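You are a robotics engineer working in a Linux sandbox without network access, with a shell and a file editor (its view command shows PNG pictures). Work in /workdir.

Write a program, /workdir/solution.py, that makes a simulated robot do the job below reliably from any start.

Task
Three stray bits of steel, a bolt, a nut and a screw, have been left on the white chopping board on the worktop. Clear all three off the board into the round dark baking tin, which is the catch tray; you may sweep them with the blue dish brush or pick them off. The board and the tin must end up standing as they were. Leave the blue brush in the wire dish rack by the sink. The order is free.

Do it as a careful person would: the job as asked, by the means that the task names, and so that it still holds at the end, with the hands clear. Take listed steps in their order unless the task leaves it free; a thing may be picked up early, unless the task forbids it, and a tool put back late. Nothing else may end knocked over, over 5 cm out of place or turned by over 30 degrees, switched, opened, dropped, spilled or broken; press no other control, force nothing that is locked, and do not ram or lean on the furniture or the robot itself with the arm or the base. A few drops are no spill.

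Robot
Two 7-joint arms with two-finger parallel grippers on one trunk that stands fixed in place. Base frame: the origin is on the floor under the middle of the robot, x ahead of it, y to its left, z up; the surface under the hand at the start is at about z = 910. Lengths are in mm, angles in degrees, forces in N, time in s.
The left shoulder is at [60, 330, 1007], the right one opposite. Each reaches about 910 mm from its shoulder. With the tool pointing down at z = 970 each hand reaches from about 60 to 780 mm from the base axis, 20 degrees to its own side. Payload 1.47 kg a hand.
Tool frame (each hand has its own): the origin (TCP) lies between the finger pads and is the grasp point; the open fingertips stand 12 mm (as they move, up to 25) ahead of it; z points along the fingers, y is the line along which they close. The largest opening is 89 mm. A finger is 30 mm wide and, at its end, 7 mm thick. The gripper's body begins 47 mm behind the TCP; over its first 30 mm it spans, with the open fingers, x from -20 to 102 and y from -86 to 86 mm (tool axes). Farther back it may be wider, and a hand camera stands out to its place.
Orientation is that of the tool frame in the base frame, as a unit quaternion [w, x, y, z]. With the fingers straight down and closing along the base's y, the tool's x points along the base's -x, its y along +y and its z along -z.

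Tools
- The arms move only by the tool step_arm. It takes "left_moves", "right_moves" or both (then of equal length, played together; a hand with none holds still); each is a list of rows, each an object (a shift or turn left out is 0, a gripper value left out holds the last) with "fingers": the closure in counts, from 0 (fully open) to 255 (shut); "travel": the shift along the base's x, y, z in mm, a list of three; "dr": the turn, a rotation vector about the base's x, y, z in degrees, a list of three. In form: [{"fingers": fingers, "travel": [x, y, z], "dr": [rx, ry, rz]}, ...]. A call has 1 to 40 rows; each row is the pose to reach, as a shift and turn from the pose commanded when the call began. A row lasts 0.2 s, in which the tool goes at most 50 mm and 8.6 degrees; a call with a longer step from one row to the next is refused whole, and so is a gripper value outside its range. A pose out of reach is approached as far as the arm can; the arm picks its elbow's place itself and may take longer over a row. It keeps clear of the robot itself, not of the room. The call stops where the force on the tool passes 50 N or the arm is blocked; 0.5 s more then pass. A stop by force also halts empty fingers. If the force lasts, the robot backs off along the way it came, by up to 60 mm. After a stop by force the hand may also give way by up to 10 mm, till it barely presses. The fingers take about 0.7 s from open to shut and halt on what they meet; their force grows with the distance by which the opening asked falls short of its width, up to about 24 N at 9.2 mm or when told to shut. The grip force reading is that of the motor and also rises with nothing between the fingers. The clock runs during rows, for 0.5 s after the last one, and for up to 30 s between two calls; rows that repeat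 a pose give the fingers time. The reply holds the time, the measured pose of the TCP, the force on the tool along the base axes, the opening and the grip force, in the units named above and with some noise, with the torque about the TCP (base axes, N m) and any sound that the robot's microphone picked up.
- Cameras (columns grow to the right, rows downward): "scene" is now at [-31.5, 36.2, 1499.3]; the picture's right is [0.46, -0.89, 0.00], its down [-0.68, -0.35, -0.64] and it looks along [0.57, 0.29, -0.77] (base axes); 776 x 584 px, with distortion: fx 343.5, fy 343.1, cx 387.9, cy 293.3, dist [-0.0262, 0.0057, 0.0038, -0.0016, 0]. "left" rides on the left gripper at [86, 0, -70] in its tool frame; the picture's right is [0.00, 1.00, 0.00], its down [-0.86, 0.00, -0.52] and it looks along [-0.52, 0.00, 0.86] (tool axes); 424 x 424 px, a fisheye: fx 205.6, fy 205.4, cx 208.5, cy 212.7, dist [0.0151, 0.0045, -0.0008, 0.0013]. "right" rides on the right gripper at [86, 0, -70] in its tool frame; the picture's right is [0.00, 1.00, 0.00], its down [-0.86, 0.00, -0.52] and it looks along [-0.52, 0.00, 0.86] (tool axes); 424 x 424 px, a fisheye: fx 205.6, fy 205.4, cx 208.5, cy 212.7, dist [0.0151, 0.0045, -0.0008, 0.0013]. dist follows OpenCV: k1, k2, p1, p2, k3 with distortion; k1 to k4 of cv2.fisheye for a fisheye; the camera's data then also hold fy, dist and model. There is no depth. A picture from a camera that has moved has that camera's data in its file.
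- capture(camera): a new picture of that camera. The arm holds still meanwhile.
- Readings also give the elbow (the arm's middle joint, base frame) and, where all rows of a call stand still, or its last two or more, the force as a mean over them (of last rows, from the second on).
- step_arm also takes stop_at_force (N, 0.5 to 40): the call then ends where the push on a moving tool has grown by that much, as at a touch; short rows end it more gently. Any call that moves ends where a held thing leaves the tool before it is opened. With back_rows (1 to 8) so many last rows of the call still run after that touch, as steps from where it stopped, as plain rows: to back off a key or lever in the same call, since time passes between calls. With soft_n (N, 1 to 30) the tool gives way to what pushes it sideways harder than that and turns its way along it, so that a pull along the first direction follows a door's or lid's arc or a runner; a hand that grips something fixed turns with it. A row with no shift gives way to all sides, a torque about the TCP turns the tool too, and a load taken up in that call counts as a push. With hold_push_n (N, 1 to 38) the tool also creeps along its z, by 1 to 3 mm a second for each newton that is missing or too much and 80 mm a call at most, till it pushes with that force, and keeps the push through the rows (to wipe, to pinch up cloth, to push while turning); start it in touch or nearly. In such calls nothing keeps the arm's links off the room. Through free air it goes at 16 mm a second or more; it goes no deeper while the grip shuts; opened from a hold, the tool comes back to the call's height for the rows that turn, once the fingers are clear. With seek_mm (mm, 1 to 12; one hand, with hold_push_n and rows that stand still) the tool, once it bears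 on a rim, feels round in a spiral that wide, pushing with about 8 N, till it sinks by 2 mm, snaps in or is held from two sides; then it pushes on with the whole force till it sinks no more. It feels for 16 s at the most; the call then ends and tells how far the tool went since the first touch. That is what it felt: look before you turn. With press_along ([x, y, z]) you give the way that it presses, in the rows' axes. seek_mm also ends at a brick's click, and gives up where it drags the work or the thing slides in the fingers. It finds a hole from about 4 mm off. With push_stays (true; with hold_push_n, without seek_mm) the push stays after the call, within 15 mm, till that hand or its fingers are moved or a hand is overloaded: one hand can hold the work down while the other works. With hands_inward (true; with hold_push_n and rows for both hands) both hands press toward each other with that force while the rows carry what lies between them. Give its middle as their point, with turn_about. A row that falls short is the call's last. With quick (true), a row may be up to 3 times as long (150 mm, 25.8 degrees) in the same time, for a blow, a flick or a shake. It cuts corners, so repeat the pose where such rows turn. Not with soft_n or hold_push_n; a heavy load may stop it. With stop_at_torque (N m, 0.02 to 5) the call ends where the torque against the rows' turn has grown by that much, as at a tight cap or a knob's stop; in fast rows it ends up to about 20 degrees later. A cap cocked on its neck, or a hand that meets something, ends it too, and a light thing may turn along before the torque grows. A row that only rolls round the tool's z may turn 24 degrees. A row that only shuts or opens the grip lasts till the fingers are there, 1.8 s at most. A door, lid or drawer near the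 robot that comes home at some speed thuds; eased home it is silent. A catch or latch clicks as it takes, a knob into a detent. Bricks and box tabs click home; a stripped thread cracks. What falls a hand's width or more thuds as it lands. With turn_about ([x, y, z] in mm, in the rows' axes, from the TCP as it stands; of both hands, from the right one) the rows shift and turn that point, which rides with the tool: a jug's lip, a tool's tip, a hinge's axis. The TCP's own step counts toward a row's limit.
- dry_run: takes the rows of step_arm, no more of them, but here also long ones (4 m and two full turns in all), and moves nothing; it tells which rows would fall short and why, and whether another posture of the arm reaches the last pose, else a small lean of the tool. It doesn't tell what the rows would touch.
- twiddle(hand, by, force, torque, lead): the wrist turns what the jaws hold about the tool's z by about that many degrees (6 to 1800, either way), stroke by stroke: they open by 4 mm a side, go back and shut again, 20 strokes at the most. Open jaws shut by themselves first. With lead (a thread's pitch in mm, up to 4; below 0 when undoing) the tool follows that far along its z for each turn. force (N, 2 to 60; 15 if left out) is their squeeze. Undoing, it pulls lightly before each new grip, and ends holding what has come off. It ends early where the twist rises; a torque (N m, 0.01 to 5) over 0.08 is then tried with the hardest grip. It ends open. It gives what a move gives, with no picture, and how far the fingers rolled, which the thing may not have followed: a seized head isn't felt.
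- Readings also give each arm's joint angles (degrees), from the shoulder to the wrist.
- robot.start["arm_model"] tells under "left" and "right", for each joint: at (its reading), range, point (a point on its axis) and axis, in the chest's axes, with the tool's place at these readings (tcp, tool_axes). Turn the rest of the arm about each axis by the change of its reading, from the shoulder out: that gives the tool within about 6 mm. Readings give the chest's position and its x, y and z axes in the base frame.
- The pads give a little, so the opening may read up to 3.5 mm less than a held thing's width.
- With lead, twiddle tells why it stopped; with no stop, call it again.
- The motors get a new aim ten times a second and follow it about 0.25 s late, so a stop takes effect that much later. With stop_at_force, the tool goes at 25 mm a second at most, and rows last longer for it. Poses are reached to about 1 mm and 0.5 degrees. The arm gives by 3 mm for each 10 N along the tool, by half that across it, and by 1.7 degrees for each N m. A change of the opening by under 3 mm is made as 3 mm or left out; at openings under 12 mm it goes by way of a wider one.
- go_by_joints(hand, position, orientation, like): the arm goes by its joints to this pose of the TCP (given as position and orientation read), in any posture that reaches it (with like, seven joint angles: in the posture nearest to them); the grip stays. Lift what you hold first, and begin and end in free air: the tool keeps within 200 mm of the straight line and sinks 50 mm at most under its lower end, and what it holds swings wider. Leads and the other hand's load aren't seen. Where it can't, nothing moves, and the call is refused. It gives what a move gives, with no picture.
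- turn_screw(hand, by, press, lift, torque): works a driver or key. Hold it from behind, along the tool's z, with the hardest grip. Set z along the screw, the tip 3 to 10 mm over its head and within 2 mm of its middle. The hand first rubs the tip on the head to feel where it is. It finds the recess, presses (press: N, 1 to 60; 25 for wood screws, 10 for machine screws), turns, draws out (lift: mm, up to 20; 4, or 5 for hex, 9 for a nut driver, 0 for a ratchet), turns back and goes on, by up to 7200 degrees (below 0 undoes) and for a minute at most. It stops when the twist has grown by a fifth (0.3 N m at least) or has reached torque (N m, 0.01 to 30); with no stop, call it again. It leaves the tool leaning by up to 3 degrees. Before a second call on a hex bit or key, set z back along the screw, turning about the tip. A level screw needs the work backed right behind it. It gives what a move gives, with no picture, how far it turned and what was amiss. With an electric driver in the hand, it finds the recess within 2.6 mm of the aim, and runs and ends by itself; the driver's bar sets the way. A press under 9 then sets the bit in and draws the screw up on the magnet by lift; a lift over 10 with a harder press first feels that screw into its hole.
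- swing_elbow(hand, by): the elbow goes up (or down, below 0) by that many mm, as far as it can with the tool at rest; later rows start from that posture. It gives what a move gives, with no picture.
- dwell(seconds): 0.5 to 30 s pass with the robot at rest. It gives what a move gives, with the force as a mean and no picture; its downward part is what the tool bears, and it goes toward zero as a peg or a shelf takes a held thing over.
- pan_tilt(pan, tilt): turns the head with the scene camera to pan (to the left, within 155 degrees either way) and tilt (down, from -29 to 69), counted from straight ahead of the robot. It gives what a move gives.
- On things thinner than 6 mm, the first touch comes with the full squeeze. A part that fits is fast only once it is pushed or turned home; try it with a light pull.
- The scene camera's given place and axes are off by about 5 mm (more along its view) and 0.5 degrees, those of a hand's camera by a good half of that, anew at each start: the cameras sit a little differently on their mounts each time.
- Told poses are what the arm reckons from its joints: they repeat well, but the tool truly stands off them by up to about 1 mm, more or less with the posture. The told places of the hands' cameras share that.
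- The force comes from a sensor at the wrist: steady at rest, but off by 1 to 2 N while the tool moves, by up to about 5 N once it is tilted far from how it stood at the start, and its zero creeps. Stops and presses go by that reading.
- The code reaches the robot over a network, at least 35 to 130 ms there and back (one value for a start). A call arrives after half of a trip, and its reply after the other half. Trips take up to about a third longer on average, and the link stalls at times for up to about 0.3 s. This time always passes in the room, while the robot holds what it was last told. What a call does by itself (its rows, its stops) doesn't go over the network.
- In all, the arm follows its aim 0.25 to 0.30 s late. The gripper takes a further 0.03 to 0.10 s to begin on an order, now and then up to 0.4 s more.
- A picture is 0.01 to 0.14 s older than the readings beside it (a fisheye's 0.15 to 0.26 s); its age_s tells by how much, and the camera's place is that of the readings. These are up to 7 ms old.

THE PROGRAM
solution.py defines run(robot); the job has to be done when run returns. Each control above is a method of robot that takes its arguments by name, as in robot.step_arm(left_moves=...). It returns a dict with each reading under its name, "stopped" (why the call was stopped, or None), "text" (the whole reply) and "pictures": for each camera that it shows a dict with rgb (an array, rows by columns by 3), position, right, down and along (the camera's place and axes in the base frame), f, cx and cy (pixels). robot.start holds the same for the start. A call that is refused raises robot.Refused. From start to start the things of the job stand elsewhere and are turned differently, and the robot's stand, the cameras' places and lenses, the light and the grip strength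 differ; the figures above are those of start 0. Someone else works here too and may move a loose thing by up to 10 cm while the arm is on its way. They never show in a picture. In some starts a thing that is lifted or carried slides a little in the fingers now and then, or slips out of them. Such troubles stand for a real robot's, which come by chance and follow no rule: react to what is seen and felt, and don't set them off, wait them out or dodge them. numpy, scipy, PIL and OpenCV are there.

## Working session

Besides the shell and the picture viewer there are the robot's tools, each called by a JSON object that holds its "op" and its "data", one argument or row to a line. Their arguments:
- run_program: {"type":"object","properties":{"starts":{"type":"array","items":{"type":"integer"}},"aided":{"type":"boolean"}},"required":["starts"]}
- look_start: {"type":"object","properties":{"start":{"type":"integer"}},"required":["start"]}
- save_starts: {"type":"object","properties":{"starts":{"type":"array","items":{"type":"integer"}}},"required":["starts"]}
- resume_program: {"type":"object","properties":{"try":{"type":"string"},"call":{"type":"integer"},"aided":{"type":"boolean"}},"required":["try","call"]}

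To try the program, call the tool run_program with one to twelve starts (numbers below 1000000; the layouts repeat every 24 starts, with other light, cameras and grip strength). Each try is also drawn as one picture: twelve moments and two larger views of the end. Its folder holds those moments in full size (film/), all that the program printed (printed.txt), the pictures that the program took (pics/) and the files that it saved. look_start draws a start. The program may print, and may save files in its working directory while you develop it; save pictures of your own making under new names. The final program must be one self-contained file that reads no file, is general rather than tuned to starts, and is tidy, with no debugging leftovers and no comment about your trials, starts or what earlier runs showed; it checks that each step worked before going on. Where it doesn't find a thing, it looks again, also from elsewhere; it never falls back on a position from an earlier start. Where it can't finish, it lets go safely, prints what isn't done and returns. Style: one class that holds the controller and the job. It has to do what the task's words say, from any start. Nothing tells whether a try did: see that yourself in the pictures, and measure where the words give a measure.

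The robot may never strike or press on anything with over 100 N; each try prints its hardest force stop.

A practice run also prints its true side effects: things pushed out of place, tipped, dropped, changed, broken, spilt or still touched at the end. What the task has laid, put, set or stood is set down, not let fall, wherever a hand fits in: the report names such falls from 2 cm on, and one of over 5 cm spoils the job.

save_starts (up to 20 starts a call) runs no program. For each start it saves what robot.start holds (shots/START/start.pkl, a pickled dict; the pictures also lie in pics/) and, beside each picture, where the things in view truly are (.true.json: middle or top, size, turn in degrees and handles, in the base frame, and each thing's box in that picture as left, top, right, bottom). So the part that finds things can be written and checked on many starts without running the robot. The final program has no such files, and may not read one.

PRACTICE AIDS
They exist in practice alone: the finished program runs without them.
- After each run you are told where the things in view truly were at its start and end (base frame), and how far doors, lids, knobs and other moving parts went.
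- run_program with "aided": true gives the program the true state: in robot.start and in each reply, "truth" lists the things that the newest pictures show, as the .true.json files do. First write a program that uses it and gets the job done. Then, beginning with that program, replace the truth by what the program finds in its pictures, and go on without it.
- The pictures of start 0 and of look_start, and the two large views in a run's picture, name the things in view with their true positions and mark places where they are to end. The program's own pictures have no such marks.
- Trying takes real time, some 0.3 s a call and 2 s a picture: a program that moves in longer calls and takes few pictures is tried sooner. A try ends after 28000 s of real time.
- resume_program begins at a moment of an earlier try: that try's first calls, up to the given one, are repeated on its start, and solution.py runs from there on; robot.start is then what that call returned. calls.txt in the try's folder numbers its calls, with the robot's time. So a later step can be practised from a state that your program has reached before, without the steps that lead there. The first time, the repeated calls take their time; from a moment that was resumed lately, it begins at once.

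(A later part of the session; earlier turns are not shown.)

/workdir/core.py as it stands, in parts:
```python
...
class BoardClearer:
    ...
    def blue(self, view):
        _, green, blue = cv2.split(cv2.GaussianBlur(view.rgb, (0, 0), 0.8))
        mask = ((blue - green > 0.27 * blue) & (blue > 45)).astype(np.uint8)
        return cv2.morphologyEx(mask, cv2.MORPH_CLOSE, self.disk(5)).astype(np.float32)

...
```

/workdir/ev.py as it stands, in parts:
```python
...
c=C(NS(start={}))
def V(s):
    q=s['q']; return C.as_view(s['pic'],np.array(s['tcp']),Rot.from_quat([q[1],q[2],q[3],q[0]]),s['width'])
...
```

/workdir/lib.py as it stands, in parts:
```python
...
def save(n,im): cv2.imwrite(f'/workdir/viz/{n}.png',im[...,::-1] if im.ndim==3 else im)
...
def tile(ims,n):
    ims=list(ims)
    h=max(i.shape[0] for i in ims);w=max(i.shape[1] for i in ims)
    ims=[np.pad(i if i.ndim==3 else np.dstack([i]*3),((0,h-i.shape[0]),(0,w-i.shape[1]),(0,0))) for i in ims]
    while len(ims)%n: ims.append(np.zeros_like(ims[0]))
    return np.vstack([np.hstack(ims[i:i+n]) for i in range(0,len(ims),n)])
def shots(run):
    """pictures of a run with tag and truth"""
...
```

```bash
cd /workdir && ls -la && cat core.py
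```

```text
total 92
drwxr-xr-x  7 agent agent  4096 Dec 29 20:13 .
drwxr-xr-x 22 root  root   4096 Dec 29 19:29 ..
-rw-r--r--  1 agent agent  3285 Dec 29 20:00 base.py
-rw-r--r--  1 agent agent 21899 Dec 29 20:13 core.py
-rw-r--r--  1 agent agent  2035 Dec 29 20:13 ev.py
-rw-r--r--  1 agent agent  3739 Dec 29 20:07 lib.py
-rw-r--r--  1 agent agent   518 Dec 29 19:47 mont.py
drwxr-xr-x  2 agent agent  4096 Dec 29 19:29 pics
-rw-r--r--  1 agent agent  3323 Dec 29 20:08 proto.py
-rw-r--r--  1 agent agent   804 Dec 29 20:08 proto2.py
-rw-r--r--  1 agent agent   703 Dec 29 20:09 proto3.py
drwxr-xr-x  8 agent agent  4096 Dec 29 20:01 runs
drwxr-xr-x 16 agent agent  4096 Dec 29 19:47 shots
-rw-r--r--  1 agent agent  6534 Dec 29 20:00 solution.py
drwxr-xr-x  3 agent agent  4096 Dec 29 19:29 start0
-rw-r--r--  1 agent agent   615 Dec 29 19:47 summ.py
drwxr-xr-x  2 agent agent  4096 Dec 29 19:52 viz
"""Picks three steel bits off the chopping board into the baking tin and lays the brush in the rack.

The left arm does the job and finds everything with its hand camera; the right arm only makes room.
Lengths are in mm and angles in degrees, in the base frame. The hand's yaw is 0 with its camera
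toward the robot, and is counted on through full turns, as the wrist joint is.
"""
from itertools import product
from types import SimpleNamespace

import cv2
import numpy as np
from scipy import ndimage
from scipy.spatial.transform import Rotation


class BoardClearer:
    # The arm and its hand.
    SHOULDER = np.array([60.0, 330.0, 1007.0])
    ARM_REACH = 632.0           # shoulder to wrist, a little short of stretched
    WRIST_BACK, WRIST_SIDE = 247.0, 76.0
    OPEN = 88.7
    FINGER_HALF_WIDTH, FINGER_THICKNESS = 15.0, 9.0
    POINTING_DOWN = Rotation.from_quat([0, 1, 0, 0])

    # Heights and sizes of the things.
    WORKTOP = 910.0
    BOARD_TOP, BOARD_HALF = WORKTOP + 11, (140.0, 100.0)
    TIN_FLOOR, TIN_RIM, TIN_RADIUS = WORKTOP + 4, WORKTOP + 45, 95.0
    RACK_FLOOR, RACK_RIM, RACK_HALF = WORKTOP + 30, WORKTOP + 129, (171.0, 138.0)
    RACK_LANE = -58.0           # across the rack: the lane between its side and its plate prongs
    BRUSH_LENGTH = 250.0
    BITS = 3

    # The hand stays low under the wall cupboard, and rises only in front of it or over the rack.
    LOW, HIGH, FRONT = TIN_RIM + 38, WORKTOP + 240, 420.0
    WORKTOP_STATIONS, RACK_STATIONS = (330, 190, 50), (610, 710)

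    def __init__(self, robot):
        self.robot = robot
        self.state = robot.start
        self.board = self.tin = self.rack = None
        self.first_views = []
        self.delivered = 0
        self.lost_at = None

    # ---------------------------------------------------------------- geometry

    @staticmethod
    def unit(angle):
        return np.array([np.cos(np.radians(angle)), np.sin(np.radians(angle))])

    @classmethod
    def frame(cls, angle):
        """Rows: the directions along and across something that is turned by this angle."""
        return np.array([cls.unit(angle), cls.unit(angle + 90)])

    @staticmethod
    def nearest(angle, reference, period=360):
        return reference + (angle - reference + period / 2) % period - period / 2

    @staticmethod
    def disk(diameter):
        return cv2.getStructuringElement(cv2.MORPH_ELLIPSE, (diameter, diameter))

    @staticmethod
    def tip_length(opening):
        """How far the fingertips stand ahead of the TCP."""
        return np.interp(opening, [20, 35, 51, 89], [25, 24.3, 22.8, 12])

    def bearing(self, point):
        return np.degrees(np.arctan2(point[1] - self.SHOULDER[1], point[0] - self.SHOULDER[0]))

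    def easy_yaw(self, axis, point):
        """Of the yaws that line the hand up with an axis, the one with the wrist nearest mid-range."""
        return self.nearest(axis, self.bearing(point) - 180, 180)

    def lean_to_reach(self, point):
        """The least outward lean of the fingers with which the arm gets to the point."""
        distance = np.linalg.norm(point[:2] - self.SHOULDER[:2])
        for lean in range(31):
            cos, sin = self.unit(lean)
            out = distance - self.WRIST_BACK * sin - self.WRIST_SIDE * cos
            up = point[2] + self.WRIST_BACK * cos - self.WRIST_SIDE * sin - self.SHOULDER[2]
            if np.hypot(out, up) <= self.ARM_REACH:
                break
        return lean * self.unit(self.bearing(point))

    def orientation(self, yaw, lean):
        leaning = Rotation.from_rotvec([lean[1], -lean[0], 0], degrees=True)
        return leaning * Rotation.from_euler("z", yaw, degrees=True) * self.POINTING_DOWN

    # ---------------------------------------------------------------- moving

    def pose(self, hand="left"):
        w, x, y, z = self.state[hand + "_orientation"]
        return np.array(self.state[hand + "_position"]), Rotation.from_quat([x, y, z, w])

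    @property
    def position(self):
        return self.pose()[0]

    def attitude(self):
        """The yaw and the lean of the left hand as it stands."""
        position, rotation = self.pose()
        pointing = rotation.apply([0, 0, 1])
        sine = np.linalg.norm(pointing[:2])
        lean = pointing[:2] / max(sine, 1e-9) * np.degrees(np.arcsin(sine))
        yaw = (self.orientation(0, lean).inv() * rotation).as_rotvec(degrees=True)[2]
        by_wrist = self.state["left_joint angles"][6] + self.bearing(position) - 180
        return self.nearest(-yaw, by_wrist), lean

    def counts(self, opening):
        return int(np.clip(round(255 * (1 - opening / self.OPEN)), 0, 255))

    def step(self, rows, **options):
        """Plays rows on the left arm; tells whether they ran to their end."""
        self.state = self.robot.step_arm(left_moves=rows, **options)
        return self.state["stopped"] is None

    def move(self, target, yaw=None, lean=None, opening=None, stride=40.0):
        """Goes straight to the target; tells whether the hand got there."""
        target = np.array(target, float)
        start, rotation = self.pose()
        yaw_now, lean_now = self.attitude()
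        turn = 0.0 if yaw is None else yaw - yaw_now
        tilt = (self.lean_to_reach(target) if lean is None else np.array(lean)) - lean_now
        count = max(np.linalg.norm(target - start) / stride, (abs(turn) + np.linalg.norm(tilt)) / 8)
        rows = []
        for share in np.linspace(0, 1, int(count) + 2)[1:]:
            aim = self.orientation(yaw_now + share * turn, lean_now + share * tilt)
            rows.append({"travel": (share * (target - start)).tolist(),
                         "dr": (aim * rotation.inv()).as_rotvec(degrees=True).tolist()})
        if opening is not None:
            rows += [dict(rows[-1]) for _ in range(4 - len(rows))]
            rows[0]["fingers"] = self.counts(opening)
        if not self.step(rows[:40]):
            return False
        if len(rows) > 40:
            return self.move(target, yaw, lean, opening, stride)
        return np.linalg.norm(self.position - target) < 8

    def rise(self, height, stride=40.0):
        return self.move([*self.position[:2], height], stride=stride)

    def travel(self, target, yaw, lean=None, opening=OPEN):
        """Takes the empty hand to the target, changing between low and high only in front."""
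        x, y, z = self.position
        between = (self.LOW + self.HIGH) / 2 - 40
        if z < between <= target[2]:
            via = [[min(x, self.FRONT), y, self.LOW + 10], [min(x, self.FRONT), y, self.HIGH]]
            if not all(self.move(point, opening=opening) for point in via):
                return False
        elif target[2] < between <= z:
            front = [min(target[0], self.FRONT), target[1]]
            via = [[min(x, self.FRONT), y, self.HIGH], [*front, self.HIGH], [*front, target[2]]]
            if not all(self.move(point, turn, opening=opening)
                       for point, turn in zip(via, (None, yaw, yaw))):
                return False
        return self.move(target, yaw, lean, opening)

    def lower(self, height, beyond=8.0, force=3.0):
        """Feels straight down, slowly round the expected height; tells whether the hand touched."""
        depth = self.position[2] - height
        depths = [*np.arange(5, depth - 6, 5), *np.arange(max(depth - 6, 1.5), depth + beyond, 1.5)]
        rows = [{"travel": [0.0, 0.0, -float(d)]} for d in depths]
        return bool(rows) and not self.step(rows[:40], stop_at_force=force)

    def set_opening(self, opening):
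        self.step([{"fingers": self.counts(opening)}])

    def holding(self):
        return self.state["left_width"] > 1.5 and self.state["left_grip_force"] > 8

    def park_right_arm(self):
        start = self.pose("right")[0]
        shift = np.array([280.0, -350.0, max(start[2], self.HIGH)]) - start
        shares = np.linspace(0, 1, int(np.linalg.norm(shift) / 40) + 5)[1:]
        rows = [{"travel": (s * shift).tolist(), "dr": [0.0, 0.0, -25.0 * s]} for s in shares.tolist()]
        self.state = self.robot.step_arm(right_moves=rows)
        return self.state["stopped"] is None

    # ---------------------------------------------------------------- pictures

    def look(self):
        picture = self.robot.capture(camera="left")["pictures"]["left"]
        return self.as_view(picture, *self.pose(), self.state["left_width"])

    @staticmethod
    def as_view(picture, tcp, rotation, opening):
        rgb = np.asarray(picture["rgb"], np.float32)
        return SimpleNamespace(
            rgb=rgb, grey=rgb.mean(axis=2), eye=np.array(picture["position"], float),
            axes=np.array([picture[axis] for axis in ("right", "down", "along")], float),
            focal=np.array([picture["f"], picture["fy"]]), dist=picture["dist"],
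            middle=np.array([picture["cx"], picture["cy"]]),
            tcp=tcp, tool=rotation.as_matrix(), opening=opening)

    def survey(self, stations, shift=0.0):
        """Views from high in front of the wall cupboard, one at each of these y."""
        views = []
        for y in stations:
            over_rack = y >= self.RACK_STATIONS[0]
            point = [self.FRONT + 50 * over_rack - shift, y - shift, self.HIGH]
            if self.travel(point, min(-90, self.bearing(point) - 75), lean=(12, 4 * over_rack)):
                views.append(self.look())
        return views

    def look_closely(self, spot, yaw, offsets):
        """Low views; an offset tells how far along and across the hand its camera is off the spot."""
        views = []
        for offset in offsets:
            point = spot + (np.array(offset) - [86, 0]) @ self.frame(yaw + 180)
            if self.travel([*point, self.LOW + 12], yaw):
                views.append(self.look())
        return views

    @staticmethod
    def sample(view, image, points):
        """What the image shows at these points, and which of them the hand leaves in sight."""
        rays = (points - view.eye).astype(np.float32)
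        local = rays @ view.axes.T
        off_axis = np.hypot(local[..., 0], local[..., 1]) + 1e-6
        angle = np.arctan2(off_axis, local[..., 2])
        bent = angle * np.polyval([*view.dist[::-1], 1], angle ** 2)
        pixel = view.middle + view.focal * local[..., :2] * (bent / off_axis)[..., None]
        pixel = pixel.astype(np.float32)
        values = cv2.remap(image, pixel[..., 0], pixel[..., 1], cv2.INTER_LINEAR)
        seen = (bent < 1.13) & (pixel.min(axis=-1) > 2) & (pixel.max(axis=-1) < len(image) - 3)

        # In the tool's axes: where each ray enters and leaves the slab that the fingers stand in.
        rays, eye = rays @ view.tool, (view.eye - view.tcp) @ view.tool
        inward, side = np.maximum(-rays[..., 0], 1e-6), np.abs(rays[..., 1])
        enter = (eye[0] - 19) / inward
        leave = np.minimum((eye[0] + 19) / inward, (30 - eye[2]) / np.maximum(rays[..., 2], 1e-6))
        depth, gap = eye[2] + enter * rays[..., 2], view.opening / 2
        finger = (depth < 30) & (side * leave > gap - 5) & ((side * enter < gap + 20) | (depth < -15))
        return values, seen & ~finger & (depth > -35)

    @staticmethod
    def grid(centre, half, cell):
        """The x and y of the cells of a square map."""
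        steps = np.arange(-(half // cell), half // cell + 1) * float(cell)
        return np.dstack(np.meshgrid(centre[0] + steps, centre[1] + steps, indexing="ij"))

    def plan(self, view, image, grid, height):
        """The image as a map of the level plane at this height."""
        return self.sample(view, image, np.dstack([grid, np.full(grid.shape[:2], height)]))

    def wire_map(self, view, grid, height):
        """Brings out thin bright lines, on a grid of 2 mm."""
        level, seen = self.plan(view, np.log(view.grey + 12), grid, height)
        ridges = cv2.morphologyEx(cv2.GaussianBlur(level, (0, 0), 0.7), cv2.MORPH_TOPHAT, self.disk(7))
        return np.minimum(ridges, 0.5), seen

    @staticmethod
    def best_match(maps, grid, templates, least_seen):
        """Finds where the maps are most above their surroundings under one of the templates.

        A template is a pair of masks, the thing and its surroundings, under the name of its angle or size.
        """
        total = sum(values * seen for values, seen in maps).astype(np.float32)
        weight = sum(seen.astype(np.float32) for _, seen in maps)
        mean, seen = total / np.maximum(weight, 1), np.minimum(weight, 1)

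        def under(mask):
            kernel = (mask / mask.sum()).astype(np.float32)
            value, share = (cv2.filter2D(a, -1, kernel, borderType=cv2.BORDER_CONSTANT)
                            for a in (mean, seen))
            return value / np.maximum(share, 0.05), share

        best = SimpleNamespace(score=-np.inf)
        for name, (thing, around) in templates.items():
            (inside, share), (outside, _) = under(thing), under(around)
            score = (inside - outside) * np.minimum(share / least_seen, 1)
            peak = np.unravel_index(score.argmax(), score.shape)
            if score[peak] > best.score:
                best = SimpleNamespace(score=float(score[peak]), centre=grid[peak], angle=name)
        return best

    # ---------------------------------------------------------------- finding things

    def beyond_edge(self, points, centre, angle, half):
        """How far the points lie outside a rectangle; below 0 inside it."""
        return (np.abs((points - centre) @ self.frame(angle).T) - half).max(axis=-1)

    def find_board(self, views, near=(540, 240), half=400):
        grid, patch = self.grid(near, half, 3), self.grid((0, 0), 192, 3)
        maps = [self.plan(view, np.clip((view.rgb.min(axis=2) - 50) / 50, 0, 1), grid, self.BOARD_TOP)
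                for view in views]
        templates = {}
        for angle in range(-90, 90, 2):
            beyond = self.beyond_edge(patch, 0, angle, self.BOARD_HALF)
            templates[angle] = (beyond < 0) * (1.0 + 4 * (beyond > -12)), (beyond > 0) & (beyond < 12)
        board = self.best_match(maps, grid, templates, 0.8)
        return board if board.score > 0.55 else None

    def find_tin(self, views, near=(540, 40), half=400):
        grid = self.grid(near, half, 2)
        radius = np.linalg.norm(self.grid((0, 0), 116, 2), axis=2)
        templates = {size: (np.exp(-((radius - size) / 2.2) ** 2),
                            np.exp(-((np.abs(radius - size) - 9) / 2.8) ** 2))
                     for size in self.TIN_RADIUS + np.arange(-3, 4, 1.5)}
        maps = [self.wire_map(view, grid, self.TIN_RIM) for view in views]
        tin = self.best_match(maps, grid, templates, 0.55)
        return tin if tin.score > 0.13 else None

    def find_rack(self, views):
        grid, patch = self.grid((540, 770), 340, 2), self.grid((0, 0), 230, 2)
        templates = {}
        for angle in np.arange(-12, 12.1, 1.0):
            local = patch @ self.frame(angle).T
            pitch = 2 * np.array(self.RACK_HALF) / (15, 6)
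            off_wire = np.abs((local + self.RACK_HALF + pitch / 2) % pitch - pitch / 2)
            wires = np.exp(-(off_wire.min(axis=2) / 2.5) ** 2)
            beyond = self.beyond_edge(patch, 0, angle, self.RACK_HALF)
            floor, margin = beyond < 4, (beyond > 8) & (beyond < 30)
            templates[angle] = wires * floor, (wires < 0.1) * floor + 2 * wires * margin
        maps = [self.wire_map(view, grid, self.RACK_FLOOR) for view in views]
        rack = self.best_match(maps, grid, templates, 0.95)
        return rack if rack.score > 0.12 else None

    def as_thing(self, points, weights=None):
        """The middle, direction and size of a long patch of map points."""
        mean = np.average(points, axis=0, weights=weights)
        axis = np.linalg.eigh(np.cov(points.T, aweights=weights))[1][:, 1]
        angle = np.degrees(np.arctan2(axis[1], axis[0]))
        low, high = np.percentile((points - mean) @ self.frame(angle).T, [0.5, 99.5], axis=0)
        return SimpleNamespace(centre=mean + self.unit(angle) * (low[0] + high[0]) / 2, angle=angle,
                               length=high[0] - low[0], width=high[1] - low[1], points=points)

    def blobs(self, evidence, grid, threshold):
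        """The patches of about a bit's size in a map of 1 mm cells, the clearest first."""
        smooth = cv2.GaussianBlur(evidence, (0, 0), 1.5)
        local_peak = cv2.dilate(smooth, self.disk(9))
        mask = smooth > np.maximum(0.5 * threshold, 0.35 * local_peak)
        labels, count = ndimage.label(cv2.morphologyEx(mask.astype(np.uint8), cv2.MORPH_CLOSE, self.disk(3)))
        found = []
        for label, box in enumerate(ndimage.find_objects(labels), 1):
            patch = labels[box] == label
            if patch.sum() >= 30 and smooth[box][patch].max() > threshold:
                bit = self.as_thing(grid[box][patch], np.minimum(smooth[box][patch], 3 * threshold))
                bit.score = float(smooth[box][patch].sum())
                if 6 < bit.length < 70:
                    found.append(bit)
        return sorted(found, key=lambda bit: -bit.score)

    def relief(self, view, grid, height):
        """Brightness on a grid of 1 mm, its step from the surroundings, and how sharp it is."""
        level, seen = self.plan(view, np.log(view.grey + 20), grid, height)
        level = cv2.GaussianBlur(level, (0, 0), 0.6)
        ground = cv2.medianBlur(np.clip((level - 3) * 97, 0, 255).astype(np.uint8), 25) / np.float32(97) + 3
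        sharp = cv2.morphologyEx(level, cv2.MORPH_GRADIENT, self.disk(3))
        return level, level - ground, sharp, seen

    def find_bits_on_board(self, views):
        grid = self.grid(self.board.centre, 180, 1)
        beyond = self.beyond_edge(grid, self.board.centre, self.board.angle, self.BOARD_HALF)
        total = weight = np.zeros(beyond.shape, np.float32)
        for view in views:
            level, step, sharp, seen = self.relief(view, grid, self.BOARD_TOP + 3)
            if not (seen & (beyond < 0)).any():
                continue
            # The worktop, also where it shows through the hanging hole, is dark over a wide area.
            dark = (level < np.median(level[seen & (beyond < 0)]) - 0.7).astype(np.uint8)
            wide = cv2.morphologyEx(dark, cv2.MORPH_OPEN, self.disk(15))
            worktop = cv2.dilate(dark & cv2.dilate(wide, self.disk(41)), self.disk(15))
            seen &= (worktop == 0) & (beyond < -3)
            total, weight = total + np.sqrt(np.abs(step) * sharp) * seen, weight + seen
        bits = self.blobs(total / np.maximum(weight, 1), grid, 0.085)
        for bit in bits:
            bit.floor = self.BOARD_TOP
        return bits

    def find_bits_in_tin(self, views):
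        grid = self.grid(self.tin.centre, 110, 1)
        floor = np.linalg.norm(grid - self.tin.centre, axis=2) < self.TIN_RADIUS - 12
        total = weight = np.zeros(floor.shape, np.float32)
        for view in views:
            _, step, sharp, seen = self.relief(view, grid, self.TIN_FLOOR + 3)
            share = (view.eye[2] - self.TIN_RIM) / (view.eye[2] - self.TIN_FLOOR)
            at_rim = view.eye[:2] + share * (grid - view.eye[:2])
            seen &= floor & (np.linalg.norm(at_rim - self.tin.centre, axis=2) < self.TIN_RADIUS - 12)
            total, weight = total + np.sqrt(np.abs(step) * sharp) * seen, weight + seen
        return self.blobs(total / np.maximum(weight, 1), grid, 0.16)

    def blue(self, view):
        _, green, blue = cv2.split(cv2.GaussianBlur(view.rgb, (0, 0), 0.8))
        mask = ((blue - green > 0.27 * blue) & (blue > 45)).astype(np.uint8)
        return cv2.morphologyEx(mask, cv2.MORPH_CLOSE, self.disk(5)).astype(np.float32)

    def largest_patch(self, mask):
        labels, count = ndimage.label(cv2.dilate(mask.astype(np.uint8), self.disk(7)))
        return mask & (labels == np.argmax(np.bincount(labels[mask], minlength=count + 1)))

    def find_brush(self, views):
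        """The brush in space, from the cells that are blue in two neighbouring views."""
        grid = self.grid((520, 480), 440, 4)
        heights = np.arange(self.WORKTOP - 10, self.RACK_RIM + 40, 5)
        solids = []
        for view in views:
            blue = self.blue(view)
            layers = [self.plan(view, blue, grid, height) for height in heights]
            solids.append(np.array([(values > 0.5) & seen for values, seen in layers]))
        found = []
        for first, second in zip(solids, solids[1:]):
            solid = first & second
            patch = self.largest_patch(solid.any(axis=0))
            if patch.sum() < 80:
                continue
            cells = solid[:, patch]
            brush = self.as_thing(grid[patch], cells.sum(axis=0))
            along = (brush.points - brush.centre) @ self.unit(brush.angle)
            brush.slope, brush.height = np.polyfit(along, heights @ cells / cells.sum(axis=0), 1)
            brush.misfit = abs(brush.length * np.hypot(1, brush.slope) - self.BRUSH_LENGTH)
            found.append(brush)
        brush = min(found, key=lambda candidate: candidate.misfit, default=None)
        return brush if brush and brush.misfit < 50 else None

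    def refind_brush(self, view, brush):
        """The brush in one close view, at the height and slope that it had."""
        grid = self.grid(brush.centre, 260, 2)
        height = brush.height + brush.slope * (grid - brush.centre) @ self.unit(brush.angle)
        blue, seen = self.plan(view, self.blue(view), grid, height)
        patch = self.largest_patch((blue > 0.5) & seen)
        if patch.sum() < 300:
            return None
        now = self.as_thing(grid[patch])
        now.angle = self.nearest(now.angle, brush.angle, 180)
        now.height, now.slope = brush.height, brush.slope
        return now if abs(now.length * np.hypot(1, now.slope) - self.BRUSH_LENGTH) < 50 else None
```

```bash
cd /workdir && cat lib.py && cat base.py && cat ev.py && cat solution.py && ls runs runs/*
```

```text
import pickle,json,cv2,numpy as np,os,glob
def ld(s): return pickle.load(open(f'/workdir/shots/{s}/start.pkl','rb'))
def truth(s):
    th={}
    for c in ['left','right','scene']:
        for t in json.load(open(f'/workdir/shots/{s}/pics/000_{c}.true.json'))['things']: th[t['name']]=t
    return th
def ldpic(path):
    p=json.load(open(path[:-4]+'.json'))
    for k in ['position','right','down','along','dist']: p[k]=np.array(p[k],float)
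    p['rgb']=cv2.imread(path)[...,::-1].copy()
    return p
def project(p,P):
    P=np.asarray(P,float)-p['position']
    x,y,z=P@p['right'],P@p['down'],P@p['along']
    k=p['dist']
    if p['model']=='fisheye':
        r=np.hypot(x,y)+1e-9; t=np.arctan2(r,z); t2=t*t
        td=t*(1+t2*(k[0]+t2*(k[1]+t2*(k[2]+t2*k[3]))))
        a,b=x*td/r,y*td/r
    else:
        z=np.maximum(z,1e-3); x=x/z;y=y/z; r2=np.minimum(x*x+y*y,4)
        g=1+r2*(k[0]+r2*(k[1]+r2*k[4]))
        a=x*g+2*k[2]*x*y+k[3]*(r2+2*x*x); b=y*g+k[2]*(r2+2*y*y)+2*k[3]*x*y
    return np.stack([p['f']*a+p['cx'],p['fy']*b+p['cy']],-1)
def ray(p,uv):
    uv=np.asarray(uv,float); a=(uv[...,0]-p['cx'])/p['f']; b=(uv[...,1]-p['cy'])/p['fy']; k=p['dist']
    if p['model']=='fisheye':
        td=np.hypot(a,b)+1e-9; t=td.copy()
        for _ in range(8):
            t2=t*t; t=td/(1+t2*(k[0]+t2*(k[1]+t2*(k[2]+t2*k[3]))))
        x,y,z=np.sin(t)*a/td,np.sin(t)*b/td,np.cos(t)
    else:
        x,y=a.copy(),b.copy()
        for _ in range(10):
            r2=x*x+y*y; g=1+r2*(k[0]+r2*(k[1]+r2*k[4]))
            x,y=(a-2*k[2]*x*y-k[3]*(r2+2*x*x))/g,(b-k[2]*(r2+2*y*y)-2*k[3]*x*y)/g
        z=np.ones_like(x)
    d=x[...,None]*p['right']+y[...,None]*p['down']+z[...,None]*p['along']
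    return d/np.linalg.norm(d,axis=-1,keepdims=True)
def onplane(p,uv,z):
    d=ray(p,uv); return p['position']+d*((z-p['position'][2])/d[...,2])[...,None]
def tri(ps,uvs):
    A=np.zeros((3,3));b=np.zeros(3)
    for p,uv in zip(ps,uvs):
        d=ray(p,np.array(uv,float)); M=np.eye(3)-np.outer(d,d); A+=M;b+=M@p['position']
    X=np.linalg.solve(A,b)
    return X,[float(np.linalg.norm(project(p,X)-uv)) for p,uv in zip(ps,uvs)]
def top(p,z,x0,x1,y0,y1,res=1.0):
    """up = +x, left = +y"""
    xs=np.arange(x1,x0,-res); ys=np.arange(y1,y0,-res)
    X,Y=np.meshgrid(xs,ys,indexing='ij')
    uv=project(p,np.stack([X,Y,np.full_like(X,z)],-1)).astype(np.float32)
    return cv2.remap(p['rgb'],uv[...,0],uv[...,1],cv2.INTER_CUBIC)
def grid(im,x0,x1,y0,y1,res,step=50):
    im=im.copy()
    for x in np.arange(np.ceil(x0/step)*step,x1,step):
        r=int((x1-x)/res); cv2.line(im,(0,r),(8,r),(255,255,0),1); cv2.putText(im,str(int(x)),(10,r+4),0,.35,(255,255,0),1)
    for y in np.arange(np.ceil(y0/step)*step,y1,step):
        c=int((y1-y)/res); cv2.line(im,(c,0),(c,8),(255,255,0),1); cv2.putText(im,str(int(y)),(c-10,20),0,.35,(255,255,0),1)
    return im
def save(n,im): cv2.imwrite(f'/workdir/viz/{n}.png',im[...,::-1] if im.ndim==3 else im)
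def gam(im,g=0.6): return (255*(im/255.)**g).astype(np.uint8)
def tile(ims,n):
    ims=list(ims)
    h=max(i.shape[0] for i in ims);w=max(i.shape[1] for i in ims)
    ims=[np.pad(i if i.ndim==3 else np.dstack([i]*3),((0,h-i.shape[0]),(0,w-i.shape[1]),(0,0))) for i in ims]
    while len(ims)%n: ims.append(np.zeros_like(ims[0]))
    return np.vstack([np.hstack(ims[i:i+n]) for i in range(0,len(ims),n)])
def shots(run):
    """pictures of a run with tag and truth"""
    sh=pickle.load(open(f'{run}/shots.pkl','rb'))
    fs=sorted(f for f in glob.glob(f'{run}/pics/*.png') if not os.path.basename(f).startswith('000'))
    assert len(fs)==len(sh),(len(fs),len(sh))
    for f,s in zip(fs,sh):
        s['pic']['rgb']=cv2.imread(f)[...,::-1].copy(); s['file']=f; s['pic']['width']=s['width']
    return sh
import numpy as np, cv2, pickle
from scipy.spatial.transform import Rotation as Rot
SH=np.array([60.,330.,1007.])
DOWN=Rot.from_quat([0,1,0,0])
def ori(yaw=0,lean=(0,0)): return Rot.from_rotvec([lean[1],-lean[0],0],degrees=True)*Rot.from_euler('z',yaw,degrees=True)*DOWN
def az(p): return np.degrees(np.arctan2(p[1]-SH[1],p[0]-SH[0]))
def unit(a): return np.array([np.cos(np.radians(a)),np.sin(np.radians(a))])
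def lean_for(p):
    d=np.hypot(*(np.array(p[:2])-SH[:2]))
    for t in range(0,36):
        s,c=np.sin(np.radians(t)),np.cos(np.radians(t))
        if np.hypot(d-247*s-76*c,p[2]+247*c-76*s-SH[2])<=625: break
    return t*unit(az(p))
def near(a,ref,period=360): return ref+(a-ref+period/2)%period-period/2
class B:
    def __init__(s,robot):
        s.r=robot; s.last=robot.start; s.lean={'left':np.zeros(2),'right':np.zeros(2)}
        p,R=s.pose(); x=R.as_matrix()[:,0]
        s.yaw={'left':near(np.degrees(np.arctan2(-x[1],-x[0])),s.last['left_joint angles'][6]+az(p)-180),'right':0}
        s.T={t['name']:t for t in robot.start.get('truth',[])}; s.shots=[]
    def pose(s,h='left'):
        q=s.last[h+'_orientation']; return np.array(s.last[h+'_position']),Rot.from_quat([q[1],q[2],q[3],q[0]])
    def move(s,p=None,yaw=None,lean=None,fingers=None,step=40,hold=0,h='left',**kw):
        p0,R0=s.pose(h); d=np.zeros(3) if p is None else np.array(p,float)-p0
        y0,l0=s.yaw[h],s.lean[h]
        y1=y0 if yaw is None else yaw; l1=l0 if lean is None else np.array(lean,float)
        n=int(max(1,np.ceil(np.linalg.norm(d)/step),np.ceil(np.hypot(y1-y0,np.linalg.norm(l1-l0))/7.5)))
        rows=[{'travel':(d*i/n).tolist(),'dr':(ori(y0+(y1-y0)*i/n,l0+(l1-l0)*i/n)*R0.inv()).as_rotvec(degrees=True).tolist()} for i in list(range(1,n+1))+[n]*hold]
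        if fingers is not None:
            for r in rows: r['fingers']=int(fingers)
        s.yaw[h],s.lean[h]=y1,l1
        s.last=s.r.step_arm(**{h+'_moves':rows},**kw); s.show(h,p); return s.last
    def grip(s,c,n=1):
        s.last=s.r.step_arm(left_moves=[{'fingers':int(c)}]*n); s.show('left')
    def show(s,h,p=None):
        l=s.last
        extra=[x for x in l['text'].split('\n') if not x.startswith(('t:','left_','right_','chest','head','left joints','right joints','stopped'))]
        print(l['t'],h[0],'want',None if p is None else np.round(p,1),'at',l[h+'_position'],'yaw',round(s.yaw[h]),s.lean[h].round(),'F',l[h+'_wrist_force'],'w',l[h+'_width'],l[h+'_grip_force'],'J',np.round(l[h+'_joint angles']).astype(int),'Ez',l[h+'_elbow'][2],(l['stopped'] or '')[:110],extra or '')
    def cap(s,tag,c='left'):
        r=s.r.capture(camera=c)
        for t in r.get('truth',[]):
            o=s.T.get(t['name'])
            if o and 'centre' in t and 'centre' in o and np.linalg.norm(np.array(o['centre'])-t['centre'])>3: print('  MOVED',t['name'],o['centre'],t['centre'],t.get('yaw'),t.get('tilt'))
            if t['name']=='dish rack' and 'top' not in t: s.T['rack body']=t
            else: s.T[t['name']]=t
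        p=dict(r['pictures'][c]); p.pop('rgb')
        s.shots.append(dict(tag=tag,pic=p,taken=r.get('taken'),truth=dict(s.T),width=s.last['left_width'],tcp=s.last['left_position'],q=s.last['left_orientation']))
        pickle.dump(s.shots,open('shots.pkl','wb'))
        return r['pictures'][c]
from lib import *
import importlib,time,sys
from types import SimpleNamespace as NS
from scipy.spatial.transform import Rotation as Rot
from core import BoardClearer as C
np.set_printoptions(precision=1,suppress=True)
c=C(NS(start={}))
def V(s):
    q=s['q']; return C.as_view(s['pic'],np.array(s['tcp']),Rot.from_quat([q[1],q[2],q[3],q[0]]),s['width'])
def xy(s,n): t=s['truth'][n]; return np.array(t.get('centre',t.get('top'))[:2])
BITS=['steel screw','steel nut','bolt']
def f(o,t): return None if o is None else (o.centre-t,round(float(o.angle),1),round(getattr(o,'score',0),2))
if __name__=='__main__':
  for r in [2,3,5,8]:
    sh=shots(f'runs/005_start{r}'); vs=[V(s) for s in sh]; s=sh[5]
    t0=time.time(); c.board=c.find_board(vs[3:6]); t1=time.time(); c.tin=c.find_tin(vs[3:6]); t2=time.time(); c.rack=c.find_rack(vs[:2]); t3=time.time()
    print(r,'board',f(c.board,xy(s,'chopping board')),'tin',f(c.tin,xy(s,'sandwich tin')),'rack',f(c.rack,xy(s,'dish rack')+[1,66]),'end',f(c.find_rack(vs[-2:]),xy(s,'dish rack')+[1,66]))
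    b=c.find_brush([vs[3],vs[2],vs[0],vs[1]]); t4=time.time(); print('  brush',f(b,xy(s,'dish brush')),b and np.array([b.length,b.height,b.slope*100]),np.diff([t0,t1,t2,t3,t4]))
    e=c.find_brush(vs[-2:]); print('  end',f(e,xy(sh[-1],'dish brush')),e and np.array([e.length,e.height,e.slope*100]))
    for s,v in zip(sh,vs):
        if s['tag']=='brush':
            n=c.refind_brush(v,b); print('  close',f(n,xy(s,'dish brush')),n and round(n.length))
        if s['tag'] in('board','bit','tin'):
            if s['tag']=='tin': c.tin=c.find_tin([v],c.tin.centre,240)
            bits=c.find_bits_in_tin([v]) if s['tag']=='tin' else c.find_bits_on_board([v])
            out=[]
            for k in bits:
                n=min([n for n in BITS if n in s['truth']],key=lambda n:np.linalg.norm(xy(s,n)-k.centre))
                out.append(f"{n[-4:]}{k.centre-xy(s,n)} a{c.nearest(k.angle,0,180):.0f} {k.length:.0f}x{k.width:.0f} s{k.score:.0f}")
            print('   ',s['tag'],' | '.join(out))
import numpy as np, cv2, pickle
from scipy.spatial.transform import Rotation as Rot
SH=np.array([60.,330.,1007.])
DOWN=Rot.from_quat([0,1,0,0])
def ori(yaw=0,lean=(0,0)): return Rot.from_rotvec([lean[1],-lean[0],0],degrees=True)*Rot.from_euler('z',yaw,degrees=True)*DOWN
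def az(p): return np.degrees(np.arctan2(p[1]-SH[1],p[0]-SH[0]))
def unit(a): return np.array([np.cos(np.radians(a)),np.sin(np.radians(a))])
def lean_for(p):
    d=np.hypot(*(np.array(p[:2])-SH[:2]))
    for t in range(0,36):
        s,c=np.sin(np.radians(t)),np.cos(np.radians(t))
        if np.hypot(d-247*s-76*c,p[2]+247*c-76*s-SH[2])<=625: break
    return t*unit(az(p))
def near(a,ref,period=360): return ref+(a-ref+period/2)%period-period/2
class B:
    def __init__(s,robot):
        s.r=robot; s.last=robot.start; s.lean={'left':np.zeros(2),'right':np.zeros(2)}
        p,R=s.pose(); x=R.as_matrix()[:,0]
        s.yaw={'left':near(np.degrees(np.arctan2(-x[1],-x[0])),s.last['left_joint angles'][6]+az(p)-180),'right':0}
        s.T={t['name']:t for t in robot.start.get('truth',[])}; s.shots=[]
    def pose(s,h='left'):
        q=s.last[h+'_orientation']; return np.array(s.last[h+'_position']),Rot.from_quat([q[1],q[2],q[3],q[0]])
    def move(s,p=None,yaw=None,lean=None,fingers=None,step=40,hold=0,h='left',**kw):
        p0,R0=s.pose(h); d=np.zeros(3) if p is None else np.array(p,float)-p0
        y0,l0=s.yaw[h],s.lean[h]
        y1=y0 if yaw is None else yaw; l1=l0 if lean is None else np.array(lean,float)
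        n=int(max(1,np.ceil(np.linalg.norm(d)/step),np.ceil(np.hypot(y1-y0,np.linalg.norm(l1-l0))/7.5)))
        rows=[{'travel':(d*i/n).tolist(),'dr':(ori(y0+(y1-y0)*i/n,l0+(l1-l0)*i/n)*R0.inv()).as_rotvec(degrees=True).tolist()} for i in list(range(1,n+1))+[n]*hold]
        if fingers is not None:
            for r in rows: r['fingers']=int(fingers)
        s.yaw[h],s.lean[h]=y1,l1
        s.last=s.r.step_arm(**{h+'_moves':rows},**kw); s.show(h,p); return s.last
    def grip(s,c,n=1):
        s.last=s.r.step_arm(left_moves=[{'fingers':int(c)}]*n); s.show('left')
    def show(s,h,p=None):
        l=s.last
        extra=[x for x in l['text'].split('\n') if not x.startswith(('t:','left_','right_','chest','head','left joints','right joints','stopped'))]
        print(l['t'],h[0],'want',None if p is None else np.round(p,1),'at',l[h+'_position'],'yaw',round(s.yaw[h]),s.lean[h].round(),'F',l[h+'_wrist_force'],'w',l[h+'_width'],l[h+'_grip_force'],'J',np.round(l[h+'_joint angles']).astype(int),'Ez',l[h+'_elbow'][2],(l['stopped'] or '')[:110],extra or '')
    def cap(s,tag,c='left'):
        r=s.r.capture(camera=c)
        for t in r.get('truth',[]):
            o=s.T.get(t['name'])
            if o and 'centre' in t and 'centre' in o and np.linalg.norm(np.array(o['centre'])-t['centre'])>3: print('  MOVED',t['name'],o['centre'],t['centre'],t.get('yaw'),t.get('tilt'))
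            if t['name']=='dish rack' and 'top' not in t: s.T['rack body']=t
            else: s.T[t['name']]=t
        p=dict(r['pictures'][c]); p.pop('rgb')
        s.shots.append(dict(tag=tag,pic=p,taken=r.get('taken'),truth=dict(s.T),width=s.last['left_width'],tcp=s.last['left_position'],q=s.last['left_orientation']))
        pickle.dump(s.shots,open('shots.pkl','wb'))
        return r['pictures'][c]
def run(robot):
    b=B(robot); T=b.T
    b.move([280,-350,max(1150,b.pose('right')[0][2])],yaw=-25,h='right')
    p=[380,400,1160]; b.move(p,yaw=az(p)-100)
    for tag,p,yaw in [('rack',[440,620,1160],-90),('rack',[470,720,1150],-90),('top',[380,470,1150],None),('top',[380,330,1150],None),('top',[380,190,1150],None),('top',[380,50,1150],None)]:
        b.move(p,yaw=az(p)-80 if yaw is None else yaw); b.cap(tag)
    H=992
    def C(n): return np.array(T[n]['centre'])
    for k,n in enumerate(['steel screw','steel nut','bolt']):
      for attempt in range(3):
        c=C('chopping board'); p=[c[0]-50,c[1],H+15]
        if k==0 and attempt==0: b.move([380,c[1],H+30],yaw=-180)
        b.move(p,yaw=-180,lean=[0,0],fingers=0); b.cap('board')
        for _ in range(3):
            c=C(n); p=[c[0],c[1],H]
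            yaw=near(T[n]['yaw']+90,az(p)-180,180)
            b.move(p,yaw=yaw,lean=lean_for(p),fingers=150); b.cap('bit')
            if np.linalg.norm(C(n)-c)<3: break
        off=[0,6,-6][(k+int(c[0]))%3] if n!='steel nut' else 0
        c=c+[off,0,0]; print('offset',off)
        zs=T[n]['foot_top_z'][0]+25
        b.move([c[0],c[1],zs+8])
        b.move([c[0],c[1],zs-8],step=2,stop_at_force=3)
        b.grip(255)
        if b.move([c[0],c[1],H],step=20)['left_width']<1.5: b.cap('lost'); continue
        ok=True
        for _ in range(3):
            tin=C('sandwich tin'); a=az(tin); xy=tin[:2]-25*unit(a)+33*(k-1)*unit(a+90); p=[*xy,H]
            if b.move(p,yaw=a-180,lean=lean_for(p))['left_width']<1.5: ok=False; break
            b.cap('tinheld')
            if np.linalg.norm(C('sandwich tin')-tin)<3: break
        if not ok:
            b.cap('lost'); b.move(fingers=0,hold=3); b.cap('lost')
            if np.linalg.norm((C(n)-C('sandwich tin'))[:2])<85: break
            continue
        b.move([*xy,950]); 
        b.move([*xy,925],step=2,stop_at_force=3)
        b.grip(185)
        b.move([*xy,H]); b.move([*(tin[:2]-60*unit(a)),H+10],fingers=0,hold=2); b.cap('tin')
        break
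    for attempt in range(3):
        for _ in range(3):
            br=T['dish brush']; c=np.array(br['centre']); p=[c[0],c[1],1002]
            b.move(p,yaw=near(br['yaw'],az(p)-180,180),lean=lean_for(p),fingers=110); b.cap('brush')
            if np.linalg.norm(C('dish brush')-c)<3: break
        b.move([c[0],c[1],945],stop_at_force=5,step=5)
        b.move([c[0],c[1],925],step=2,stop_at_force=3)
        b.move(b.pose()[0]+[0,0,4]); b.grip(255)
        rk=np.array(T['dish rack']['top'])
        good=True
        for p,yaw in [([c[0],c[1],975],None),([min(c[0],rk[0]-80),c[1],1000],None),([rk[0]-80,c[1],1085],-180),([rk[0],rk[1]+10,1085],-180),([rk[0],rk[1]+10,985],-180)]:
            b.move(p,yaw=yaw,lean=[0,0]); b.cap('brushheld')
            if b.last['left_width']<5: good=False; break
        if not good:
            b.move(fingers=0,hold=3); b.cap('lost'); b.cap('lost','scene')
            if C('dish brush')[1]>rk[1]-100: break
            continue
        b.move([rk[0],rk[1]+10,950],step=2,stop_at_force=3)
        b.grip(150)
        b.move([rk[0],rk[1]+10,1090]); b.cap('placed')
        break
    b.move([440,620,1160],yaw=-90,fingers=0); b.cap('rackend')
    b.move([470,720,1150],yaw=-90); b.cap('rackend')
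runs:
003_start0
004_start0
005_start2
005_start3
005_start5
005_start8

runs/003_start0:
calls.txt
film
film.png
pics
printed.txt
solution.py

runs/004_start0:
calls.txt
film
film.png
pics
printed.txt
solution.py

runs/005_start2:
calls.txt
film
film.png
pics
printed.txt
shots.pkl
solution.py

runs/005_start3:
calls.txt
film
film.png
pics
printed.txt
shots.pkl
solution.py

runs/005_start5:
calls.txt
film
film.png
pics
printed.txt
shots.pkl
solution.py

runs/005_start8:
calls.txt
film
film.png
pics
printed.txt
shots.pkl
solution.py
```

```bash
cd /workdir && cat > dbg1.py <<'E'
from ev import *
ims=[]
for r in [2,3,5,8]:
    sh=shots(f'runs/005_start{r}'); vs=[V(s) for s in sh]
    for i in [3,2,0,1,-2,-1]:
        v=vs[i]; im=v.rgb.astype(np.uint8).copy(); m=c.blue(v)
        e=cv2.morphologyEx(m,cv2.MORPH_GRADIENT,np.ones((2,2)))>0
        im[e]=(255,255,0); ims.append(im)
save('d1',tile(ims[:12],4)); save('d2',tile(ims[12:],4))
E
python dbg1.py
```

```text
(no output)
```

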